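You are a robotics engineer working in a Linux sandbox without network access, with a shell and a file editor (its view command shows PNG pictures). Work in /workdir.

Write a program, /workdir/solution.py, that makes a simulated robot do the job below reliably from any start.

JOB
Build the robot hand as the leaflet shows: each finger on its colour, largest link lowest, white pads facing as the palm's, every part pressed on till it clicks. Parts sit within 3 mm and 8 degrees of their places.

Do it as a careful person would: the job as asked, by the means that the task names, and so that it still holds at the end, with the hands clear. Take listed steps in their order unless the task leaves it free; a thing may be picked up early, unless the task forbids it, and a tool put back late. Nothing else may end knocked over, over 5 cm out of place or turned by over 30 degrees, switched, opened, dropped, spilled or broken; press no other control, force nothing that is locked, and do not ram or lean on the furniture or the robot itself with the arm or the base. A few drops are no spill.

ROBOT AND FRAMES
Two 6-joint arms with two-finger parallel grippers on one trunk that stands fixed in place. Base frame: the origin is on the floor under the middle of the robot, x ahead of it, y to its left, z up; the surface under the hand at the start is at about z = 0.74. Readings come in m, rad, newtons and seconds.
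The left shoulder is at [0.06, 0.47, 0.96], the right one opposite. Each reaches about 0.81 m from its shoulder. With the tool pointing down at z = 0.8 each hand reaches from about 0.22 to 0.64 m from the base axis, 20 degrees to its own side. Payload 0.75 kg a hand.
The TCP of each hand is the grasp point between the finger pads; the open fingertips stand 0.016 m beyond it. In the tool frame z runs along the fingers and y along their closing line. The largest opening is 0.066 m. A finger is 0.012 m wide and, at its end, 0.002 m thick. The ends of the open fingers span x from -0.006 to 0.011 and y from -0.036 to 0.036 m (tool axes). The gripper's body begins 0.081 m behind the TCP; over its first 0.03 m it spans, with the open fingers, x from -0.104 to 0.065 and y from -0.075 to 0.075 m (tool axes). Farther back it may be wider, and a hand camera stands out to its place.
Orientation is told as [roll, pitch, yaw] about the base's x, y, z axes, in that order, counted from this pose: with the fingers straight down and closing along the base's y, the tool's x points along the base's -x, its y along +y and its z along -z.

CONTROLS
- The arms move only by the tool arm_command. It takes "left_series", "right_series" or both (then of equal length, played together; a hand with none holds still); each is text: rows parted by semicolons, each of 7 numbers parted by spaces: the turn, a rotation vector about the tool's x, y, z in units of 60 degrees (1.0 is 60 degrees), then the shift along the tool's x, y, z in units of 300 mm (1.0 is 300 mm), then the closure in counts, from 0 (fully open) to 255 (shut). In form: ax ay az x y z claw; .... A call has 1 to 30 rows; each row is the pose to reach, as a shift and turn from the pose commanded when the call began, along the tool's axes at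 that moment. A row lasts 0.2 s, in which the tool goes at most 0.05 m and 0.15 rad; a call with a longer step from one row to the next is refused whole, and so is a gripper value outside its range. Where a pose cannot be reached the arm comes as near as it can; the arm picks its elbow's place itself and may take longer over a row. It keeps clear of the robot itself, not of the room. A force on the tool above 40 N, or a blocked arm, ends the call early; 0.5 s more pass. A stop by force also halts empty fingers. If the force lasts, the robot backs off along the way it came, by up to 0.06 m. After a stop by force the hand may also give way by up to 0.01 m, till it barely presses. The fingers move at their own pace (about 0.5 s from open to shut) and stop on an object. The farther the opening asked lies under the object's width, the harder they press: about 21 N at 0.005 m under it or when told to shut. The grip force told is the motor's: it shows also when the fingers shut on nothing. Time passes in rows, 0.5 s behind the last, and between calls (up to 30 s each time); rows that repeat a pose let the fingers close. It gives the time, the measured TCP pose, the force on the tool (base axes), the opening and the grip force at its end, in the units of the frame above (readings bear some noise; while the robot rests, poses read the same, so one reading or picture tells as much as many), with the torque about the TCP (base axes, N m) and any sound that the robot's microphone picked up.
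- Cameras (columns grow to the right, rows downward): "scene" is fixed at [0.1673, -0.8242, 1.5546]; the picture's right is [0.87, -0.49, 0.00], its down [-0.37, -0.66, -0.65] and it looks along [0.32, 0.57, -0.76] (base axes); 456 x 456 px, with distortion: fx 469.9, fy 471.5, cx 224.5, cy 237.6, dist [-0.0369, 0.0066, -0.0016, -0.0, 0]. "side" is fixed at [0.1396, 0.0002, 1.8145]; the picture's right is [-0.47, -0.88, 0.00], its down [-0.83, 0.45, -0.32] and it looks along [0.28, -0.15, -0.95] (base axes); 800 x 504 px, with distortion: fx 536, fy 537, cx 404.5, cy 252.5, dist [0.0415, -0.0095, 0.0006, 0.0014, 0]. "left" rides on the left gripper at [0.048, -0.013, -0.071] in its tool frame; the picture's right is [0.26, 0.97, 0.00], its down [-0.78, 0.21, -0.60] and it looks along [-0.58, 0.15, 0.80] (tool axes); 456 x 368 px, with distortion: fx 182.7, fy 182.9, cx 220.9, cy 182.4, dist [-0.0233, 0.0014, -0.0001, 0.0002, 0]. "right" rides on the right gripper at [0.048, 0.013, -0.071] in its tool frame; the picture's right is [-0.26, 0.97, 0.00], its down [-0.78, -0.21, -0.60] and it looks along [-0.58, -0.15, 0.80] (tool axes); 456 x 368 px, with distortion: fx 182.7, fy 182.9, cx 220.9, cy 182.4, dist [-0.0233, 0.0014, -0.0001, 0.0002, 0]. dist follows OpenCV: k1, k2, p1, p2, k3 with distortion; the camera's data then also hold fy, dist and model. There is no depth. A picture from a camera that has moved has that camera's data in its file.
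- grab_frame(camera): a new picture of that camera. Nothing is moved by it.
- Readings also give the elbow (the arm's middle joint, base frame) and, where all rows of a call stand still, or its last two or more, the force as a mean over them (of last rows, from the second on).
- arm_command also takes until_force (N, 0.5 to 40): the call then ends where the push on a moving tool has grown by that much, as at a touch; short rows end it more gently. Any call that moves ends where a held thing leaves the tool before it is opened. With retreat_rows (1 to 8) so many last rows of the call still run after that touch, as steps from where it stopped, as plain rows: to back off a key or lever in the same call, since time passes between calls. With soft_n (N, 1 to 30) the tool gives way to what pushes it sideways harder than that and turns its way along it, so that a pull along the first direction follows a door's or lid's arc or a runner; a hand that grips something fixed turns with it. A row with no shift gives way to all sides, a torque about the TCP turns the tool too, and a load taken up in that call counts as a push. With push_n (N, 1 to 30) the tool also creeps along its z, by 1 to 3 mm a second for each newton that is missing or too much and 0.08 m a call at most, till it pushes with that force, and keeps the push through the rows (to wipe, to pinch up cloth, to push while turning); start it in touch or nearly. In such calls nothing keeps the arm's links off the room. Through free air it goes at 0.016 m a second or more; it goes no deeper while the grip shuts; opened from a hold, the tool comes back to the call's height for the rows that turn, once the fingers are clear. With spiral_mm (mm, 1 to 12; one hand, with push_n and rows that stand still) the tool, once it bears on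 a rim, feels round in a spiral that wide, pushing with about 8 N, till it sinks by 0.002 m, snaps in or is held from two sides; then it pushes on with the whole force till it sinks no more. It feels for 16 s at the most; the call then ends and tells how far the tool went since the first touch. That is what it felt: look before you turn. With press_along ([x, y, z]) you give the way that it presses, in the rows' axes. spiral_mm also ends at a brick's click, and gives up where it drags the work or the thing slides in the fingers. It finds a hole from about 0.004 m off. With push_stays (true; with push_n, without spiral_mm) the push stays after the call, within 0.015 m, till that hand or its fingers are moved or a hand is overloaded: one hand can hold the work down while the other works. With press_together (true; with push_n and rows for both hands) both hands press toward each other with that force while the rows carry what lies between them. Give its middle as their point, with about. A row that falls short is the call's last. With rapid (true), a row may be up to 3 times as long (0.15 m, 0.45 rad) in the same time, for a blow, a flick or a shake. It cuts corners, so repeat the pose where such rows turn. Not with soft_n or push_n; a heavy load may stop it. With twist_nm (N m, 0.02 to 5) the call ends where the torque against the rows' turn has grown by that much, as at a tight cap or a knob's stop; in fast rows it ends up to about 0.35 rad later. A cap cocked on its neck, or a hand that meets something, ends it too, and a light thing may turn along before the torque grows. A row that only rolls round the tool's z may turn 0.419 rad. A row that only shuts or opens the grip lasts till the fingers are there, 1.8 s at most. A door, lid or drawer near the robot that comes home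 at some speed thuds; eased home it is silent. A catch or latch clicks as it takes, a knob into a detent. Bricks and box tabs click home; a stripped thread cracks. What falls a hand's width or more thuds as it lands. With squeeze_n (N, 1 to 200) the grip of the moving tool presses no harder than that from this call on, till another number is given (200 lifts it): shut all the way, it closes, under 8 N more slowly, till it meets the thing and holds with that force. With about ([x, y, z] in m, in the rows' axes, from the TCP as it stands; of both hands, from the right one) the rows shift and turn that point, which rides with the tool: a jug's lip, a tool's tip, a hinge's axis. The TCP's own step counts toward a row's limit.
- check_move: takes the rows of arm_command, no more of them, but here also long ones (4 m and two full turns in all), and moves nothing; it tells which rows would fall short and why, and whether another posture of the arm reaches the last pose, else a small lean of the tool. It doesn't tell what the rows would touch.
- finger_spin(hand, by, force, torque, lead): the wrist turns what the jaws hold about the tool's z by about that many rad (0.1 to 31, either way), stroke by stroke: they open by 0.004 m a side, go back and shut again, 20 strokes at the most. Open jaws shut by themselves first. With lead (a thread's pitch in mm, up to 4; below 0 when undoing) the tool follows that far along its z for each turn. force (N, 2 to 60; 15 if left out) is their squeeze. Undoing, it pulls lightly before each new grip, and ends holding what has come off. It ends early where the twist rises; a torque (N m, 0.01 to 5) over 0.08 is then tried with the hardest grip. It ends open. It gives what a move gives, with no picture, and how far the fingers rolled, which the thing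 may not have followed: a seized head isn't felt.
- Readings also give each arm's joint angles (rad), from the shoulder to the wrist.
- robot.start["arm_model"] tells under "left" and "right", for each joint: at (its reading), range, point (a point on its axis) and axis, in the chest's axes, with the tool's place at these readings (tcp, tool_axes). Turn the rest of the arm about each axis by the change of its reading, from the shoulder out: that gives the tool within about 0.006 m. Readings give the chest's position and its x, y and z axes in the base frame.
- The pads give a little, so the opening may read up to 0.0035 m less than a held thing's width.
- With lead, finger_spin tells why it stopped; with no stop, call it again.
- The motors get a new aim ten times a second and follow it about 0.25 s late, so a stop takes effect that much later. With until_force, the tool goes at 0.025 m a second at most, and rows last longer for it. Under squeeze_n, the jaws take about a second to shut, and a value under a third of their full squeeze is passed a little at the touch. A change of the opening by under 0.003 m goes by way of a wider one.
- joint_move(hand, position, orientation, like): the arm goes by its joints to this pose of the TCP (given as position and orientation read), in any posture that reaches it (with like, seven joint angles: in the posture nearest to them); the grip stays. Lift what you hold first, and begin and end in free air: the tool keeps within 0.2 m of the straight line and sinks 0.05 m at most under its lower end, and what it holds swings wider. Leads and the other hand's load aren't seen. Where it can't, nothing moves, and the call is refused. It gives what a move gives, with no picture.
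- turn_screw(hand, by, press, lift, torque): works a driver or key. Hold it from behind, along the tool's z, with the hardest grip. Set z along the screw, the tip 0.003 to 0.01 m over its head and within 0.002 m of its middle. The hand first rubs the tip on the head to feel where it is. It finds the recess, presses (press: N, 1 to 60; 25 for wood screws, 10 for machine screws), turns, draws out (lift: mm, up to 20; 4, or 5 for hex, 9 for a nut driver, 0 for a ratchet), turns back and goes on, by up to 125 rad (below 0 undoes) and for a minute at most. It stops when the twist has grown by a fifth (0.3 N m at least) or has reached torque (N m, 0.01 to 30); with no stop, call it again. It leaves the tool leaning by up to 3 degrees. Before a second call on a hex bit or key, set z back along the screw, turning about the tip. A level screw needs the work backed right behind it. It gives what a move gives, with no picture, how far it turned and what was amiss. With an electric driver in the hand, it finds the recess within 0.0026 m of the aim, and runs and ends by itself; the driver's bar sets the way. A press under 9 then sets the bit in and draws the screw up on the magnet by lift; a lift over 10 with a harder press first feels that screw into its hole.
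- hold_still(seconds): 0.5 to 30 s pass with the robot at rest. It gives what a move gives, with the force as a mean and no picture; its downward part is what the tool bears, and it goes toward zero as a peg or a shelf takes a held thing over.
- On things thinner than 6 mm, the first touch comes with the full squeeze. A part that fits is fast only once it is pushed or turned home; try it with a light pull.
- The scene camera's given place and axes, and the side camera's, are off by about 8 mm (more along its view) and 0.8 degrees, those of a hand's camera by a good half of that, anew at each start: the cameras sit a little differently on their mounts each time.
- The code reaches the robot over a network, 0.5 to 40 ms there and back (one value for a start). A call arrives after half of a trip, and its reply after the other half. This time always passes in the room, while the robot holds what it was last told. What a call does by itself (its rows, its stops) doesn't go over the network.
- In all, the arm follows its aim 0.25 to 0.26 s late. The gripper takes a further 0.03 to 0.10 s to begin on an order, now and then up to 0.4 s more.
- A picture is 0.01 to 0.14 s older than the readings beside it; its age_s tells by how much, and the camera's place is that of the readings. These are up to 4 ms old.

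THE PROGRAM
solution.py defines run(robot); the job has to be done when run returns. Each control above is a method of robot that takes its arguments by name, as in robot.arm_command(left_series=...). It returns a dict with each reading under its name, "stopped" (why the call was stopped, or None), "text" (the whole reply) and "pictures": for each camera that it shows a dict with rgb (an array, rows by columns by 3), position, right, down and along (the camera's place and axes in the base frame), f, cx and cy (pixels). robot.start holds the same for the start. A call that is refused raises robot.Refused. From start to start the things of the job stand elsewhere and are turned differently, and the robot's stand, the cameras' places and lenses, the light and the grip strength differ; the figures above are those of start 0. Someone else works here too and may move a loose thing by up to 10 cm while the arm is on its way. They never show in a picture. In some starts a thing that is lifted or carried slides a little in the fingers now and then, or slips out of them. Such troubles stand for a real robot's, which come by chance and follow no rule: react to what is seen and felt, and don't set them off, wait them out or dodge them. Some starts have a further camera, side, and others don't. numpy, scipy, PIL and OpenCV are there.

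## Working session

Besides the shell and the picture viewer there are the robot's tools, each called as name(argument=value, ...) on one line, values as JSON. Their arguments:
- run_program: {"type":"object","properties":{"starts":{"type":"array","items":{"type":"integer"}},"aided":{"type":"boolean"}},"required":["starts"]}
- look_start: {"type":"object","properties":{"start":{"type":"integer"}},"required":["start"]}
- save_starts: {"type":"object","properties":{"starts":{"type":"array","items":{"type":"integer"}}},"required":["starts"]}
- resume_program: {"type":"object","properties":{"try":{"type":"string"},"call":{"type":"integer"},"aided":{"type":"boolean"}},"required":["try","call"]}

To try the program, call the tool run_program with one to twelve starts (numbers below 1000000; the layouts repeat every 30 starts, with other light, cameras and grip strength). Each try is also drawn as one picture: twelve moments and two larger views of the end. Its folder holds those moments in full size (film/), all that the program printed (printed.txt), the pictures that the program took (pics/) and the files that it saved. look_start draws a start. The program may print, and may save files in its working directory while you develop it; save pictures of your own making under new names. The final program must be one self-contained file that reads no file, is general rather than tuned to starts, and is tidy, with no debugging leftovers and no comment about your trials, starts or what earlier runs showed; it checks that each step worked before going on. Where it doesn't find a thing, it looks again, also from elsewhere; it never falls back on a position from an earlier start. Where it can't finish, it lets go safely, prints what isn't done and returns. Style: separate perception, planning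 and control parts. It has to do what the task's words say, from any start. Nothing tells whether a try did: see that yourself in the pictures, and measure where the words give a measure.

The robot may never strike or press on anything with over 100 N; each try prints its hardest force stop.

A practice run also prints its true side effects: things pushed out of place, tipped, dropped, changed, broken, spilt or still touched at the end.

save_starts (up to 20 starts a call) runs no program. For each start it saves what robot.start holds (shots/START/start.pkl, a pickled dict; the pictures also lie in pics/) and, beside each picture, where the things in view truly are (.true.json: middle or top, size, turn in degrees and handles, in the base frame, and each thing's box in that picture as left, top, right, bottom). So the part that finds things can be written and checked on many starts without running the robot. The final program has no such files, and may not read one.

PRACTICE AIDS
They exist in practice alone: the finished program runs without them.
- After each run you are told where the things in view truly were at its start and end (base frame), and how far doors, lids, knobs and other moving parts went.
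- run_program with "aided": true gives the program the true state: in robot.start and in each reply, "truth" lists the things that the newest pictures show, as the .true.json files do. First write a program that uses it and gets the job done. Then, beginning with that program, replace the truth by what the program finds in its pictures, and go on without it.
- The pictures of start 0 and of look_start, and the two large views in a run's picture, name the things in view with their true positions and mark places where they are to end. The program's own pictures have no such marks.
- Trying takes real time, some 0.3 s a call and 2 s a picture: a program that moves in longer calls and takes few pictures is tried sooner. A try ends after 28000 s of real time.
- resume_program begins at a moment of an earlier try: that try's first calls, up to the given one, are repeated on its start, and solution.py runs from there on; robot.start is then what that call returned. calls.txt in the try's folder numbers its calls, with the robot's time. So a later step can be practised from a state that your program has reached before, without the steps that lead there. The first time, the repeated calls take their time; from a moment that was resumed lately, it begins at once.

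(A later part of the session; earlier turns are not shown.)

View /workdir/v/a.png

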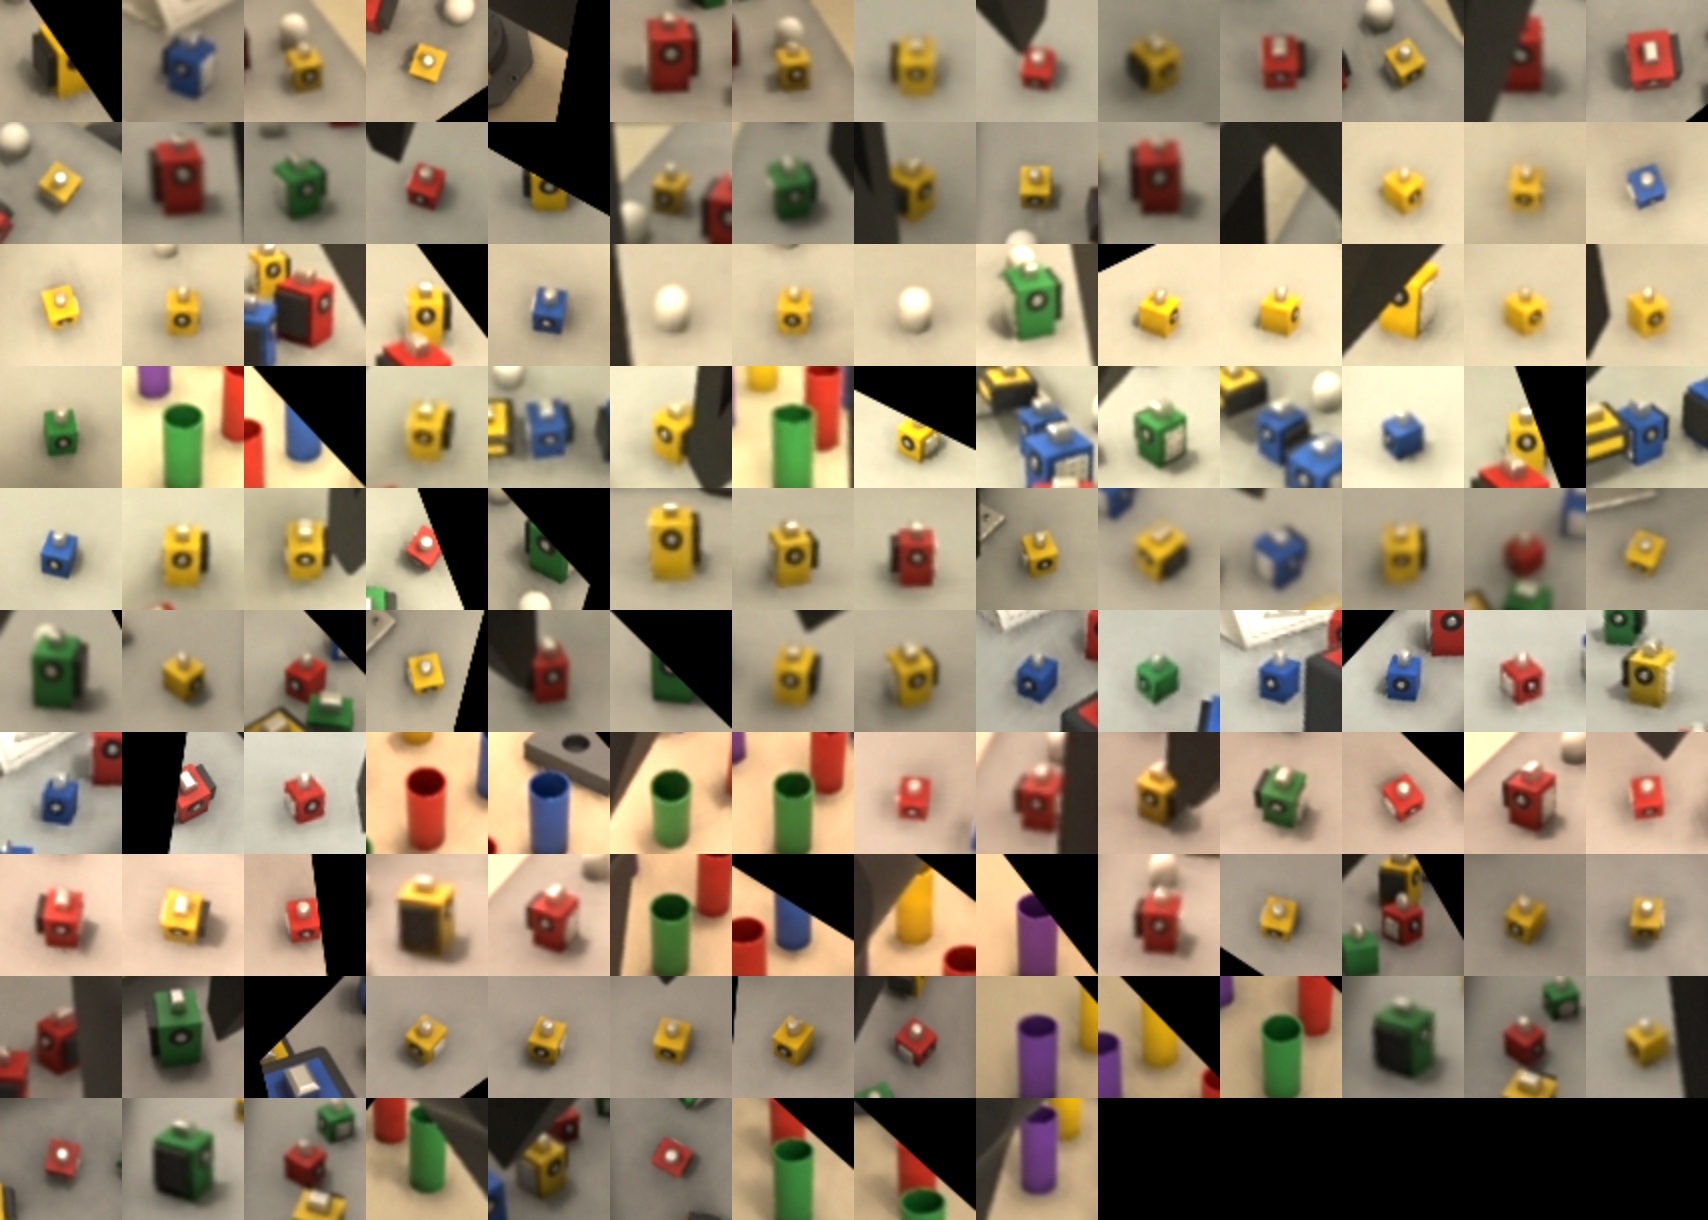

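```bash
cd /workdir; ls; wc src/*; cat src/10_geometry.py src/20_models.py
```

```text
ba.py
cal.pkl
e1.py
e2.py
e3.py
err.pkl
exlib.py
fing.pkl
geo.py
kin.py
lib.py
mk.sh
palms.pkl
pics
proto.py
runs
shots
solution.py
src
start0
t1.py
t10.py
t11.py
t12.py
t13.py
t14.py
t15.py
t16.py
t17.py
t18.py
t19.py
t2.py
t20.py
t21.py
t22.py
t3.py
t4.py
t5.py
t6.py
t7.py
t8.py
t9.py
tools.py
v
  138   622  5563 src/10_geometry.py
  151   849  6162 src/20_models.py
  395  2746 21649 src/30_perception.py
   70   411  3311 src/40_planning.py
  754  4628 36685 total
"""Builds the robot hand of the leaflet: knuckles, long links, short links and fingertips, pressed onto the palm.

The file has these parts: geometry, models, perception, planning, control and the job itself.
Poses are 4 x 4 matrices in the base frame, in metres and radians; only the model drawings are in millimetres.
"""
import functools
import itertools
from dataclasses import dataclass, field

import cv2
import numpy as np
from scipy.optimize import least_squares
from scipy.spatial import ConvexHull
from scipy.spatial.transform import Rotation

# ======================================================================================================================
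# Geometry
# ======================================================================================================================

X, Y, Z = np.eye(3)
DEGREE = np.pi / 180


def frame(position=(0, 0, 0), rotation=None):
    pose = np.eye(4)
    pose[:3, 3] = position
    if rotation is not None:
        pose[:3, :3] = rotation
    return pose


def turned(vector):
    return cv2.Rodrigues(np.asarray(vector, float))[0]


def turn_of(rotation):
    return Rotation.from_matrix(rotation).as_rotvec()


def inverse(pose):
    return frame(-pose[:3, :3].T @ pose[:3, 3], pose[:3, :3].T)


def apply(pose, points):
    return np.asarray(points) @ pose[:3, :3].T + pose[:3, 3]


def raised(pose, height):
    return frame(Z * height) @ pose


def length(vector):
    return np.linalg.norm(vector, axis=-1)


def unit(vector):
    return vector / length(vector)[..., None]


def heading(vector):
    return np.arctan2(vector[1], vector[0])


def box(xs, ys, zs):
    return np.array(list(itertools.product(xs, ys, zs))) / 1000


def lathe(profile, sides):
    """Corners of a solid of revolution about z, from (radius, height) pairs."""
    angles = (np.arange(sides) + 0.5) * 2 * np.pi / sides
    grow = 2 / (1 + np.cos(np.pi / sides))
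    return np.array([(grow * r * np.cos(a), grow * r * np.sin(a), z) for r, z in profile for a in angles]) / 1000


class Shape:
    """A union of convex solids, each given as (corners, stuff)."""

    def __init__(self, solids):
        planes, first, edges, faces = [], [], [], []
        for corners, _ in solids:
            hull = ConvexHull(corners)
            normals = hull.equations[:, :3]
            kept, face = np.unique((normals @ normals.T > 1 - 1e-7).argmax(1), return_inverse=True)
            first.append(len(planes))
            planes.extend(hull.equations[kept])
            for i, triangle in enumerate(hull.simplices):
                for j, other in enumerate(hull.neighbors[i]):
                    if face[i] < face[other]:
                        edges.append(corners[np.delete(triangle, j)])
                        faces.append((first[-1] + face[i], first[-1] + face[other]))
        self.planes, self.first, self.edges, self.faces = map(np.array, (planes, first, edges, faces))
        self.stuff = np.array([stuff for _, stuff in solids])
        self.corners = np.vstack([corners for corners, _ in solids])
        self.centre = (self.corners.min(0) + self.corners.max(0)) / 2
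        self.radius = length(self.corners - self.centre).max()

    def cast(self, pose, eye, rays):
        """Distance to, and stuff of, the first surface on each unit ray from the eye."""
        distance, stuff = np.full(len(rays), np.inf), np.zeros(len(rays), int)
        centre = apply(pose, self.centre) - eye
        near = np.nonzero((rays @ centre) ** 2 >= centre @ centre - self.radius ** 2)[0]
        if len(near):
            height = self.planes[:, :3] @ apply(inverse(pose), eye) + self.planes[:, 3]
            slope = (self.planes[:, :3] @ pose[:3, :3].T) @ rays[near].T + 1e-12
            crossing = -height[:, None] / slope
            enter = np.maximum.reduceat(np.where(slope < 0, crossing, -np.inf), self.first)
            leave = np.minimum.reduceat(np.where(slope > 0, crossing, np.inf), self.first)
            enter[(enter >= leave) | (enter <= 0)] = np.inf
            distance[near] = enter.min(0)
            stuff[near] = np.where(np.isfinite(distance[near]), self.stuff[enter.argmin(0)], 0)
        return distance, stuff

    def clearance(self, points):
        """How far, at least, each point (in the shape's own frame) lies outside the shape."""
        return np.maximum.reduceat(self.planes[:, :3] @ points.T + self.planes[:, 3:], self.first).min(0)

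    def cloud(self):
        """Points that stand for the surface in clearance checks: along the edges and over the faces."""
        step = max(0.004, self.radius / 20)
        along = [np.linspace(a, b, int(length(b - a) / step) + 2) for a, b in self.edges]
        grid = np.stack(np.meshgrid(*[np.arange(a + step / 2, b, step)
                                      for a, b in zip(self.corners.min(0), self.corners.max(0))]), -1).reshape(-1, 3)
        points = np.vstack(along + [grid[np.abs(self.clearance(grid) + step / 2) <= step / 2]])
        points = points[self.clearance(points) > -step]
        return points[np.unique(np.round(points / step * 1.5), axis=0, return_index=True)[1]]


def cast(bodies, eye, rays):
    """Like Shape.cast, for a list of bodies: (shape, pose) pairs."""
    distance, stuff = np.full(len(rays), np.inf), np.zeros(len(rays), int)
    for shape, pose in bodies:
        its_distance, its_stuff = shape.cast(pose, eye, rays)
        nearer = its_distance < distance
        distance[nearer], stuff[nearer] = its_distance[nearer], its_stuff[nearer]
    return distance, stuff


# ======================================================================================================================
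# Models: what the parts, the palm, the leaflet and the gripper look like
# ======================================================================================================================

NOTHING, RED, GREEN, BLUE, YELLOW, DARK, WHITE, METAL, UNKNOWN = range(9)
COLOURS = {RED: "red", GREEN: "green", BLUE: "blue", YELLOW: "yellow"}
TABLE = 0.74
PEG = 0.011


@dataclass(frozen=True)
class Kind:
    """A kind of part. Its frame lies in the middle of its foot: z up, the pad on -y, the motor on +y."""
    name: str
    width: float
    depth: float
    height: float
    pad: tuple = None       # width, lower edge, upper edge
    disc: tuple = None      # radius, height
    motor: tuple = None     # width, lower edge, upper edge
    peg: tuple = None       # width, depth


KNUCKLE = Kind("knuckle", 35, 30, 46, (24, 6, 40), (9.3, 33), (28.5, 11, 43), (14, 9))
LONG_LINK = Kind("long link", 28, 25, 36, (17, 7, 30), (7.7, 25), (21.5, 11, 33), (12, 8))
SHORT_LINK = Kind("short link", 24, 22, 25, (13, 6, 19), (6.8, 14.5), None, (10, 10))
FINGERTIP = Kind("fingertip", 24, 24, 30)
LINKS = (KNUCKLE, LONG_LINK, SHORT_LINK)
LAYERS = LINKS + (FINGERTIP,)

# The palm's frame lies on the table under the green socket, with x along the row and the pad on -y.
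SOCKETS = {RED: (-52, 95), GREEN: (0, 95), BLUE: (52, 95), YELLOW: (107.7, 52.5)}

# The ways in which a part can rest on the table: upright first, then on its sides.
RESTS = (np.eye(3), turned(Y * np.pi / 2), turned(-Y * np.pi / 2), turned(X * np.pi / 2), turned(-X * np.pi / 2))

LEAFLET_WIDTH, LEAFLET_LENGTH, LEAFLET_LEAN = 0.423, 0.305, 28 * DEGREE


def about(width):
    return -width / 2, width / 2


@functools.cache
def part_shape(kind, colour):
    if kind is FINGERTIP:
        radius = kind.width / 2
        dome = [(radius * np.cos(a), kind.height - radius + radius * np.sin(a))
                for a in np.radians([0, 22, 45, 66, 84])]
        return Shape([(lathe([(radius, 0)] + dome, 16), WHITE)])
    back, top = kind.depth / 2, kind.height
    disc = lathe([(kind.disc[0], x) for x in about(kind.width + 0.6)], 12)[:, [2, 0, 1]] + Z * kind.disc[1] / 1000
    solids = [(box(about(kind.width), about(kind.depth), (0, top)), colour),
              (box(about(kind.pad[0]), (-back - 2, -back + 1), kind.pad[1:]), WHITE),
              (box(about(kind.peg[0]), about(kind.peg[1]), (top - 1, top + PEG * 1000)), METAL),
              (disc, DARK)]
    if kind.motor:
        solids.append((box(about(kind.motor[0]), (back - 1, back + 7), kind.motor[1:]), DARK))
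    return Shape(solids)


@functools.cache
def palm_shape():
    solids = [(box(about(144.2), about(39.7), (28.5, 95)), DARK),
              (box((71, 126.4), about(36.1), (32.2, 52.5)), DARK),
              (box(about(100.3), (-22.3, -19), (35.4, 73.4)), WHITE),
              (box(about(146), about(98), (0, 4)), METAL),
              (lathe([(28, 3), (28, 30)], 8), METAL)]
    for colour, (x, z) in SOCKETS.items():
        front = -18.05 if colour == YELLOW else -19.85
        solids += [(box((x - 14.2, x + 14.2), about(28.4), (z - 1, z + 0.2)), colour),
                   (box((x - 13.2, x + 13.2), (front - 0.2, front + 1), (z - 15.5, z - 5.7)), colour),
                   (box((x - 7, x + 7), about(9), (z - 1, z + PEG * 1000)), METAL)]
    return Shape(solids)


@functools.cache
def leaflet_shape():
    """The leaning board with the room under it. Its frame lies in the middle of its foot, with x to its back."""
    back, top = LEAFLET_LENGTH * np.sin(LEAFLET_LEAN), LEAFLET_LENGTH * np.cos(LEAFLET_LEAN)
    corners = [(x, y, z) for y in about(LEAFLET_WIDTH) for x, z in ((0, 0), (back, top), (back + 0.03, 0))]
    return Shape([(np.array(corners), UNKNOWN)])


def jaw_solids(gap, stuff):
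    """Each jaw is a wedge on a block, drawn as cuts: z, range of x, inner and outer distance from the gap."""
    wedge = ((16.5, (-1.8, 8), (0, 1.7)), (-30, (-18.5, 17.2), (4.5, 22.1)))
    block = ((-29, (-19, 17.5), (4, 23)), (-50, (-26, 31), (6, 36)), (-70, (-33, 31), (8, 36)))
    return [(np.array([(x, side * (gap * 500 + y), z) for z, xs, ys in cuts for x in xs for y in ys]) / 1000, made_of)
            for side in (-1, 1) for cuts, made_of in ((wedge, stuff), (block, UNKNOWN))]


@functools.cache
def jaws_shape(gap_mm, stuff=UNKNOWN):
    return Shape(jaw_solids(gap_mm / 1000, stuff))


def nominal_eye(side):
    """The hand camera's pose in the tool frame, as drawn."""
    s = 1 if side == "right" else -1
    axes = [[-s * 0.256, -0.7758, -0.5768], [0.9667, -s * 0.2055, -s * 0.1527], [0, -0.5966, 0.8025]]
    return frame((0.048, s * 0.0127, -0.0707), Rotation.from_matrix(axes).as_matrix())


def rests_of(kind):
    return RESTS[:2] if kind is FINGERTIP else RESTS


def resting(kind, rotation, place):
    """The pose of a part that rests on the table, turned like this, with its centre over this place."""
    shape = part_shape(kind, RED)
    origin = np.asarray(place)[:2] - (rotation @ shape.centre)[:2]
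    return frame((*origin, TABLE - (shape.corners @ rotation[2]).min()), rotation)


def seat_of(palm, colour, kind):
    """Where a part belongs."""
    x, z = SOCKETS[colour]
    below = sum(lower.height for lower in LAYERS[:LAYERS.index(kind)])
    return palm @ frame((x / 1000, 0, (z + below) / 1000))


@dataclass(eq=False)
class Part:
    """A part as it was last seen."""
    kind: Kind
    colour: int
    pose: np.ndarray
    weight: float = 0.0     # how good the best look at it was
    votes: np.ndarray = field(default_factory=lambda: np.zeros(4))      # evidence for its four quarter turns

    @property
    def shape(self):
        return part_shape(self.kind, self.colour)

    @property
    def body(self):
        return self.shape, self.pose

    @property
    def centre(self):
        return apply(self.pose, self.shape.centre)

    @property
    def upright(self):
        return self.pose[2, 2] > 0.9

    def __str__(self):
        return self.kind.name if self.kind is FINGERTIP else f"{COLOURS[self.colour]} {self.kind.name}"
```

```bash
cd /workdir; cat src/30_perception.py
```

```text
# ======================================================================================================================
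# Perception
# ======================================================================================================================

CHROMA = np.array([[1, -0.5, -0.5], [-0.5, 1, -0.5], [-0.5, -0.5, 1], [0.5, 0.5, -1]], np.float32)


def camera_of(picture):
    axes = np.column_stack([picture["right"], picture["down"], picture["along"]])
    return frame(picture["position"], Rotation.from_matrix(axes).as_matrix())


class View:
    """A white-balanced picture with its camera. Signal 0 is the brightness, signals 1 to 4 are the colours."""

    def __init__(self, picture, camera):
        self.camera = camera
        self.focal = np.array([picture["f"], picture.get("fy", picture["f"])])
        self.middle = np.array([picture["cx"], picture["cy"]])
        self.distortion = np.array(picture.get("dist", np.zeros(5)), float)
        image = picture["rgb"].astype(np.float32)
        plain = image[::3, ::3].reshape(-1, 3)
        plain = plain[(plain.min(1) > 45) & (plain.max(1) < 245)]
        image /= np.median(plain / plain.mean(1, keepdims=True), 0) * np.median(plain.mean(1))
        chroma = image @ CHROMA.T
        self.size = np.array(image.shape[1::-1])
        self.signals = [image.mean(2)] + [np.ascontiguousarray(chroma[..., i]) for i in range(4)]
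        strength = np.clip((chroma.max(2) / np.maximum(image.max(2), 0.25) - 0.22) / 0.2, 0, 1)
        self.shares = {colour: strength * (chroma.argmax(2) == colour - 1) for colour in COLOURS}
        self.shares[DARK] = (1 - strength) * np.clip((0.62 - self.signals[0]) / 0.25, 0, 1)
        self.shares[WHITE] = 1 - strength - self.shares[DARK]

    @property
    def eye(self):
        return self.camera[:3, 3]

    def project(self, points):
        """Pixels of points in the base frame; points behind or far beside the camera land outside the picture."""
        local = (points - self.eye) @ self.camera[:3, :3]
        depth = np.maximum(local[..., 2], np.maximum(length(local[..., :2]) / 2.2, 1e-9))
        x, y = local[..., 0] / depth, local[..., 1] / depth
        k1, k2, p1, p2, k3 = self.distortion
        r = x * x + y * y
        gain = 1 + r * (k1 + r * (k2 + r * k3))
        bent = [x * gain + 2 * p1 * x * y + p2 * (r + 2 * x * x), y * gain + p1 * (r + 2 * y * y) + 2 * p2 * x * y]
        return np.stack(bent, -1) * self.focal + self.middle

    def rays(self, pixels):
        matrix = np.array([[self.focal[0], 0, self.middle[0]], [0, self.focal[1], self.middle[1]], [0, 0, 1]])
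        flat = cv2.undistortPoints(np.asarray(pixels, float).reshape(-1, 1, 2), matrix, self.distortion).reshape(-1, 2)
        return unit(np.column_stack([flat, np.ones(len(flat))])) @ self.camera[:3, :3].T

    def inside(self, pixels, margin=1):
        return ((pixels >= margin) & (pixels <= self.size - 1 - margin)).all(-1)

    def at_height(self, rays, height):
        return self.eye + rays * ((height - self.eye[2]) / np.minimum(rays[..., 2:], -0.05))

    def open_mask(self, bodies):
        """1 where none of these bodies can hide a part on the table."""
        columns, rows = np.meshgrid(*[np.arange(1.5, n, 4) for n in self.size])
        rays = self.rays(np.dstack([columns, rows]))
        distance, stuff = cast(bodies, self.eye, rays)
        hides = (stuff == UNKNOWN) | (self.eye[2] + rays[:, 2] * np.minimum(distance, 9) > TABLE + 0.02) & (stuff > 0)
        mask = cv2.resize(1 - hides.reshape(rows.shape).astype(np.float32), None, fx=4, fy=4)
        return (mask[:self.size[1], :self.size[0]] > 0.9).astype(np.float32)


def sample(image, pixels, mode=cv2.INTER_LINEAR):
    """The image at a two-dimensional array of pixels; 0 outside."""
    return cv2.remap(image, pixels.astype(np.float32), None, mode)


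# ---- Fitting a model to the edges in a picture -----------------------------------------------------------------------

def outline(view, shape, pose):
    """Points about 2.5 pixels apart on the silhouette and sharp edges of a body, with the edges' directions."""
    front = shape.planes[:, :3] @ apply(inverse(pose), view.eye) + shape.planes[:, 3] > 0
    one, other = front[shape.faces].T
    sharp = shape.planes[shape.faces, :3].prod(1).sum(1) < 0.3
    edges = apply(pose, shape.edges[(one != other) | (one & other & sharp)])
    ends = view.project(edges)
    counts = np.clip(np.round(length(ends[:, 0] - ends[:, 1]) / 2.5), 1, 60).astype(int)
    edge = np.repeat(np.arange(len(edges)), counts)
    share = (np.arange(len(edge)) - np.repeat(np.cumsum(counts) - counts, counts) + 0.5) / counts[edge]
    direction = edges[edge, 1] - edges[edge, 0]
    return edges[edge, 0] + direction * share[:, None], direction


def expected_steps(stuff):
    """From the stuff met across each edge (six probes): the signal that steps there, the step's sign, and its worth."""
    before, after = stuff[:, 2], stuff[:, 3]
    signal, sign, worth = np.zeros(len(stuff), int), np.zeros(len(stuff)), np.zeros(len(stuff))
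    coloured = [(side >= RED) & (side <= YELLOW) for side in (before, after)]
    is_before, is_after = stuff == before[:, None], stuff == after[:, None]
    even_before, even_after = is_before[:, :3].all(1), is_after[:, 3:].all(1)
    grey = even_before & even_after & ~coloured[0] & ~coloured[1] & (before != after)
    worth[grey] = 0.6
    sign[grey] = ((before == DARK) * 1.0 - (after == DARK))[grey]
    fold = is_before.all(1) & coloured[0]
    signal[fold], worth[fold] = before[fold], 0.3
    ends = coloured[0] & even_before & ~is_before[:, 3:].any(1)
    signal[ends], sign[ends], worth[ends] = before[ends], -1, 1
    begins = coloured[1] & even_after & ~is_after[:, :3].any(1)
    signal[begins], sign[begins], worth[begins] = after[begins], 1, 1
    worth[((stuff == METAL) | (stuff == UNKNOWN)).any(1)] = 0
    return signal, sign, worth


def match_edges(view, bodies, others, reach):
    """Searches across the bodies' visible edges. Gives points, normals, offsets in pixels, worths and firmness."""
    points, directions = (np.vstack(part) for part in zip(*[outline(view, *body) for body in bodies]))
    seen = view.inside(view.project(points), 4)
    sight = points[seen] - view.eye
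    seen[seen] = cast(bodies + others, view.eye, unit(sight))[0] > length(sight) - 3e-4
    if seen.sum() < 8:
        return None
    points, pixels = points[seen], view.project(points[seen])
    along = unit(view.project(points + directions[seen] * 1e-3) - pixels + 1e-15)
    normals = along[:, ::-1] * (-1, 1)
    probes = pixels[:, None] + normals[:, None] * np.array([-2.4, -1.4, -0.3, 0.3, 1.4, 2.4])[:, None]
    signal, sign, worth = expected_steps(cast(bodies + others, view.eye, view.rays(probes))[1].reshape(-1, 6))
    steps = np.arange(-reach - 1.5, reach + 1.51, 0.5)
    lines = pixels[:, None] + normals[:, None] * steps[:, None]
    profile = np.zeros(lines.shape[:2])
    for i in np.unique(signal):
        its = signal == i
        for beside in (-0.8, 0, 0.8):
            profile[its] += sample(view.signals[i], lines[its] + along[its, None] * beside, cv2.INTER_CUBIC) / 3
    slope = profile[:, 4:] + profile[:, 3:-1] - profile[:, 1:-3] - profile[:, :-4]
    slope = np.where(sign[:, None] == 0, np.abs(slope), slope * sign[:, None])
    left, mid, right, steps = slope[:, :-2], slope[:, 1:-1], slope[:, 2:], steps[3:-3]
    peaks = mid * (mid >= left) * (mid > right)
    best = np.arange(len(points)), (peaks * np.exp(-0.5 * (steps / reach) ** 2)).argmax(1)
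    bend = np.minimum(left[best] - 2 * mid[best] + right[best], -1e-9)
    offsets = steps[best[1]] + 0.25 * np.clip((left[best] - right[best]) / bend, -1, 1)
    return points, normals, offsets, worth, np.clip((peaks[best] - 0.03) / 0.1, 0, 1)


def fit(view, bodies, others, shift, turn, reach, axes=np.eye(3), pivot=None):
    """Moves the bodies as one till their edges meet the picture's; the other bodies only hide them.

    shift and turn tell how far off they may be along and about the axes, reach how many pixels that makes.
    Gives the motion, and the share of the visible edges that are met.
    """
    pivot = apply(bodies[0][1], bodies[0][0].centre) if pivot is None else pivot
    both = np.kron(np.eye(2), axes)
    prior = both @ np.diag(np.concatenate([shift * np.ones(3), turn * np.ones(3)]) ** -2.0) @ both.T
    state, motion, share = np.zeros(6), np.eye(4), 0.0
    for reach in [r for r in (16, 12, 9, 6, 4, 3) if r <= reach] + [2, 2]:
        matches = match_edges(view, [(shape, motion @ pose) for shape, pose in bodies], others, reach)
        if matches is None:
            return np.eye(4), 0.0
        points, normals, offsets, worth, firmness = matches
        pixels = view.project(points)
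        gain = np.column_stack([((view.project(points + 1e-6 * e) - pixels) * normals).sum(1) / 1e-6 for e in np.eye(3)])
        jacobian = np.column_stack([gain, np.cross(points - pivot - state[:3], gain)])
        step = np.zeros(6)
        for scale in reach / np.array([2, 3, 5, 5]):
            weights = worth * firmness / (1 + ((offsets - jacobian @ step) / scale) ** 2) ** 2 / (2 * scale) ** 2
            step = np.linalg.solve(jacobian.T @ (jacobian * weights[:, None]) + prior,
                                   jacobian.T @ (weights * offsets) - prior @ state)
        state += step
        motion = frame(pivot + state[:3], turned(state[3:])) @ frame(-pivot)
        share = (worth * firmness * (np.abs(offsets - jacobian @ step) < 1)).sum() / max(worth.sum(), 8)
    return motion, share


def best_fit(view, bodies, others, guesses, enough, **spread):
    """Fits from one guess (a motion) after the other till one is good enough. Gives the best."""
    best = np.eye(4), -1.0
    for guess in guesses:
        motion, share = fit(view, [(shape, guess @ pose) for shape, pose in bodies], others, **spread)
        if share > best[1]:
            best = motion @ guess, share
        if share >= enough:
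            break
    return best


def find_eye(picture, side, gap):
    """The hand camera's true pose in the tool frame, from the jaws in its picture, and how well they were met."""
    view = View(picture, nominal_eye(side))
    guesses = [frame(0.004 * d) for d in (0 * X, X, -X, Y, -Y)]
    motion, share = best_fit(view, [(jaws_shape(round(gap * 1000, 1), DARK), np.eye(4))], [], guesses, 1.0,
                             shift=0.005, turn=0.004, reach=12)
    return inverse(motion) @ view.camera, share


# ---- The palm and the leaflet ----------------------------------------------------------------------------------------

def socket_rows(view):
    """Pixels of four spots that lie like the palm's red, green, blue and yellow patches, the likeliest first."""
    patches = np.array(list(SOCKETS.values())) / 1000
    spots = []
    for colour, height in zip(SOCKETS, patches[:, 1]):
        _, _, sizes, pixels = cv2.connectedComponentsWithStats((view.shares[colour] > 0.5).astype(np.uint8))
        pixels = pixels[1:][sizes[1:, cv2.CC_STAT_AREA] > 25]
        if not len(pixels):
            return []
        spots.append(list(zip(pixels, view.at_height(view.rays(pixels), TABLE + height)[:, :2])))
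    rows = []
    for red, green, blue in itertools.product(*spots[:3]):
        span = (blue[1] - red[1]) / (patches[2, 0] - patches[0, 0])
        bend = length((red[1] + blue[1]) / 2 - green[1])
        if 0.7 < length(span) < 1.4 and bend < 0.012:
            yellow = min(spots[3], key=lambda spot: length(green[1] + span * patches[3, 0] - spot[1]))
            miss = length(green[1] + span * patches[3, 0] - yellow[1])
            if miss < 0.035:
                pose = frame((*green[1], TABLE), turned(Z * heading(span)))
                rows.append((bend + miss / 3, pose, np.array([red[0], green[0], blue[0], yellow[0]])))
    return [row[1:] for row in sorted(rows, key=lambda row: row[0])]


def find_palm(view, jaws):
    """The bare palm's pose as this camera has it, be the camera some degrees off; or None."""
    patches = np.array([(x, 0, z) for x, z in SOCKETS.values()]) / 1000
    best, best_share = None, 0.55
    for guess, pixels in socket_rows(view)[:4]:
        def posed(x):
            return guess @ frame(x[:3], turned(x[3:]))

        def misses(x):
            return np.concatenate([(view.project(apply(posed(x), patches)) - pixels).ravel() / 2, x[3:5] / 0.05])

        pose = posed(least_squares(misses, np.zeros(6)).x)
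        motion, share = fit(view, [(palm_shape(), pose)], [jaws], shift=0.015, turn=0.08, reach=9)
        if share > best_share:
            best, best_share = motion @ pose, share
    return best


def find_leaflet(views, palm):
    """The leaflet's pose, by its white rim against the table, from (view, open mask) pairs; or None."""
    half, up = LEAFLET_WIDTH / 2, np.array([np.sin(LEAFLET_LEAN), 0, np.cos(LEAFLET_LEAN)])
    foot, flank = np.linspace(-half + 0.01, half - 0.01, 16)[:, None] * Y, np.linspace(0.01, 0.15, 6)[:, None] * up
    rim = np.vstack([foot, flank + half * Y, flank - half * Y])
    inward = np.vstack([np.tile(up, (len(foot), 1)), np.tile(-Y, (len(flank), 1)), np.tile(Y, (len(flank), 1))])
    images = [(view, view.signals[0] * mask) for view, mask in views]

    def contrast(places, turn, width):
        pairs = np.vstack([rim + inward * width, rim - inward * width]) @ turned(Z * turn).T
        total = np.zeros(len(places))
        for view, image in images:
            inner, outer = np.split(sample(image, view.project(places[:, None] + pairs)), 2, axis=1)
            step = np.clip((inner - outer) / (outer + 1e-6), -0.1, 0.25)
            total += (step * (outer > 0.6) * (inner > 0.3)).sum(1)
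        return total

    place, turn, score = palm[:3, 3] + 0.25 * X, 0.0, 0.0
    for width, xs, ys, turns in ((0.014, 0.18, 0.45, 0.45), (0.007, 0.02, 0.03, 0.06), (0.004, 0.008, 0.012, 0.025)):
        places = np.mgrid[-xs:xs:width, -ys:ys:1.5 * width, 0:1].reshape(3, -1).T + place
        scores = [(contrast(places, a, width), a) for a in turn + np.arange(-turns, turns + 1e-6, width * 4)]
        score, turn = max(scores, key=lambda pair: pair[0].max())
        place = places[score.argmax()]
    return frame(place, turned(Z * turn)) if score.max() > 4 else None


# ---- Loose parts -----------------------------------------------------------------------------------------------------

CELL, TEMPLATE_CELLS, SHIFT_CELLS = 0.0015, 25, 9
TURN_STEPS, SLOPE_STEP, RANGE_STEP = 24, 7.5 * DEGREE, 0.35
SIGHT_HEIGHT, SIGHT_RANGE = 0.02, 0.56


def window(eye, point, cells):
    """A square of points round this one that faces the eye and stands upright in its sight."""
    along = unit(point - eye)
    across = unit(np.cross(along, Z) - 1e-9 * Y)
    steps = np.arange(-cells, cells + 1) * CELL
    return point + steps[None, :, None] * across + steps[:, None, None] * np.cross(along, across)


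@functools.cache
def template(kind, rest, turn_step, slope_step, range_step):
    """The stuff in the window on a resting part, seen along x and downward at this slope and range."""
    along = np.sin(slope_step * SLOPE_STEP) * X - np.cos(slope_step * SLOPE_STEP) * Z
    point = Z * (TABLE + SIGHT_HEIGHT)
    eye = point - along * np.exp(range_step * RANGE_STEP)
    shape, rotation = part_shape(kind, RED), turned(Z * turn_step * 2 * np.pi / TURN_STEPS) @ RESTS[rest]
    centre = apply(resting(kind, rotation, point), shape.centre)
    pose = resting(kind, rotation, point + along * (centre[2] - point[2]) / along[2])
    points = window(eye, point, TEMPLATE_CELLS)
    rays = unit(points - eye).reshape(-1, 3)
    distance, stuff = shape.cast(pose, eye, rays)
    if kind is FINGERTIP:
        heights = (eye[2] + rays[:, 2] * np.minimum(distance, 9) - TABLE) / (2 * (centre[2] - TABLE))
        shades = np.where(stuff > 0, heights, 0).reshape(points.shape[:2]).astype(np.float32)
        return cv2.GaussianBlur(shades, (0, 0), 0.8)[8:-8, 8:-8].copy()
    return np.dstack([(stuff == s).reshape(points.shape[:2]) for s in (RED, DARK, WHITE)]).astype(np.uint8)


def seeds(view, mask):
    """Places on the table where a colour, or a white spot, stands out, as (colour, point) pairs."""
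    cell = 0.003
    steps = np.arange(-SIGHT_RANGE, SIGHT_RANGE, cell)
    points = np.dstack([*np.meshgrid(steps + view.eye[0], steps + view.eye[1]),
                        np.full((len(steps),) * 2, TABLE + SIGHT_HEIGHT)])
    pixels, sight = view.project(points), points - view.eye
    usable = (sample(mask, pixels) > 0.9) & (length(sight) < SIGHT_RANGE) & (sight[..., 2] < -0.4 * length(sight))

    def blurred(image, width):
        return cv2.GaussianBlur(image, (0, 0), width / cell)

    maps = {colour: blurred(sample(view.shares[colour] * mask, pixels), 0.009) - 0.15 for colour in COLOURS}
    light = sample(view.signals[0], pixels)
    grey = usable * sample(view.shares[WHITE], pixels) + 1e-6
    around = blurred(light * grey, 0.018) / blurred(grey, 0.018)
    maps[WHITE] = blurred(grey * (light / (around + 1e-6) - 1), 0.005) - 0.06
    return [(colour, point) for colour, peaks in maps.items()
            for point in points[usable & (peaks > 0) & (peaks == cv2.dilate(peaks, np.ones((7, 7))))]]


def matches_at(view, point, kinds, rests, score):
    """Every way a part may rest near the point, as (score, share, kind, pose, rest, turn step), the best first."""
    sight = point - view.eye
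    slope, distance = round(np.arccos(-unit(sight)[2]) / SLOPE_STEP), round(np.log(length(sight)) / RANGE_STEP)
    points = window(view.eye, point, SHIFT_CELLS)
    found = []
    for kind, rest in itertools.product(kinds, rests):
        turns = TURN_STEPS if kind is not FINGERTIP or rest else 1
        for step in range(turns):
            value, share, cell = score(template(kind, rest, step, slope, distance))
            found.append((value, share, kind, rest, step, cell))
    found.sort(key=lambda match: -match[0])
    value, share, kind, rest, step, cell = found[0]
    rotation = turned(Z * (heading(sight) + step * 2 * np.pi / TURN_STEPS)) @ RESTS[rest]
    height = apply(resting(kind, rotation, point), part_shape(kind, RED).centre)[2]
    pose = resting(kind, rotation, view.at_height(unit(points[cell[1], cell[0]] - view.eye), height))
    votes = [max((other[0] for other in found if other[2:4] == (kind, rest)
                  and (other[4] - step - quarter * TURN_STEPS // 4 + 1) % TURN_STEPS <= 2), default=value)
             for quarter in range(4)]
    return value, share, kind, pose, np.array(votes) - value


def recognise_link(view, mask, colour, point, rests):
    """The link of this colour that best explains the picture near the point, with its score; or None."""
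    pixels = view.project(window(view.eye, point, TEMPLATE_CELLS + SHIFT_CELLS))
    own, dark, light = (sample(view.shares[stuff], pixels) for stuff in (colour, DARK, WHITE))
    visible = sample(mask, pixels)
    evidence = np.dstack([own - light - 0.6 * dark - 0.2 * (1 - own - light - dark),
                          0.7 * dark - own - 0.5 * light, 0.3 * light - own - 0.3 * dark]) * visible[..., None]

    def score(stuff):
        _, value, _, cell = cv2.minMaxLoc(cv2.matchTemplate(evidence, stuff.astype(np.float32), cv2.TM_CCORR))
        return value, value / (stuff.sum((0, 1)) @ (1, 0.7, 0.3)), cell

    value, share, kind, pose, votes = matches_at(view, point, LINKS, rests, score)
    return value, share, Part(kind, colour, pose, votes=votes)


def recognise_fingertip(view, mask, point, rests):
    """The fingertip that best explains the picture near the point, with its score."""
    pixels = view.project(window(view.eye, point, TEMPLATE_CELLS + SHIFT_CELLS - 8))
    grey = sample(view.shares[WHITE] * mask, pixels, cv2.INTER_LINEAR) > 0.7
    light = sample(view.signals[0], pixels, cv2.INTER_CUBIC)
    light = np.where(grey, light, np.median(light[grey]) if grey.any() else 0).astype(np.float32)

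    def score(shades):
        _, value, _, cell = cv2.minMaxLoc(cv2.matchTemplate(light, shades, cv2.TM_CCOEFF_NORMED))
        return value, value, cell

    value, share, kind, pose, _ = matches_at(view, point, [FINGERTIP], rests[:2], score)
    return value, share, Part(kind, WHITE, pose)


def find_parts(view, mask, fixtures, rests):
    """The loose parts on the table in this view; the fixtures are the bodies that may hide them."""
    matches = []
    for colour, point in seeds(view, mask):
        if colour == WHITE:
            value, share, part = recognise_fingertip(view, mask, point, rests)
        else:
            value, share, part = recognise_link(view, mask, colour, point, rests)
        if share > (0.68 if colour == WHITE else 0.5):
            matches.append((value, share, part))
    parts = []
    for _, share, part in sorted(matches, key=lambda match: -match[0]):
        if all(length((part.centre - other.centre)[:2]) > 0.022 for other in parts):
            distance = length(part.centre - view.eye)
            free = sample(mask, view.project(apply(part.pose, part.shape.corners))[None]).mean()
            part.weight = share * (0.1 + free ** 6) / distance ** 2
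            part.votes *= part.weight / 500
            part.share = share
            parts.append(part)
    for part in parts:
        if length(part.centre - view.eye) < 0.32:
            others = fixtures + [other.body for other in parts if other is not part]
            motion, share = fit(view, [part.body], others, shift=(0.004, 0.004, 0.002), turn=(0.005, 0.005, 0.12),
                                reach=4)
            part.pose = motion @ part.pose
            part.edges = share
    return parts
```

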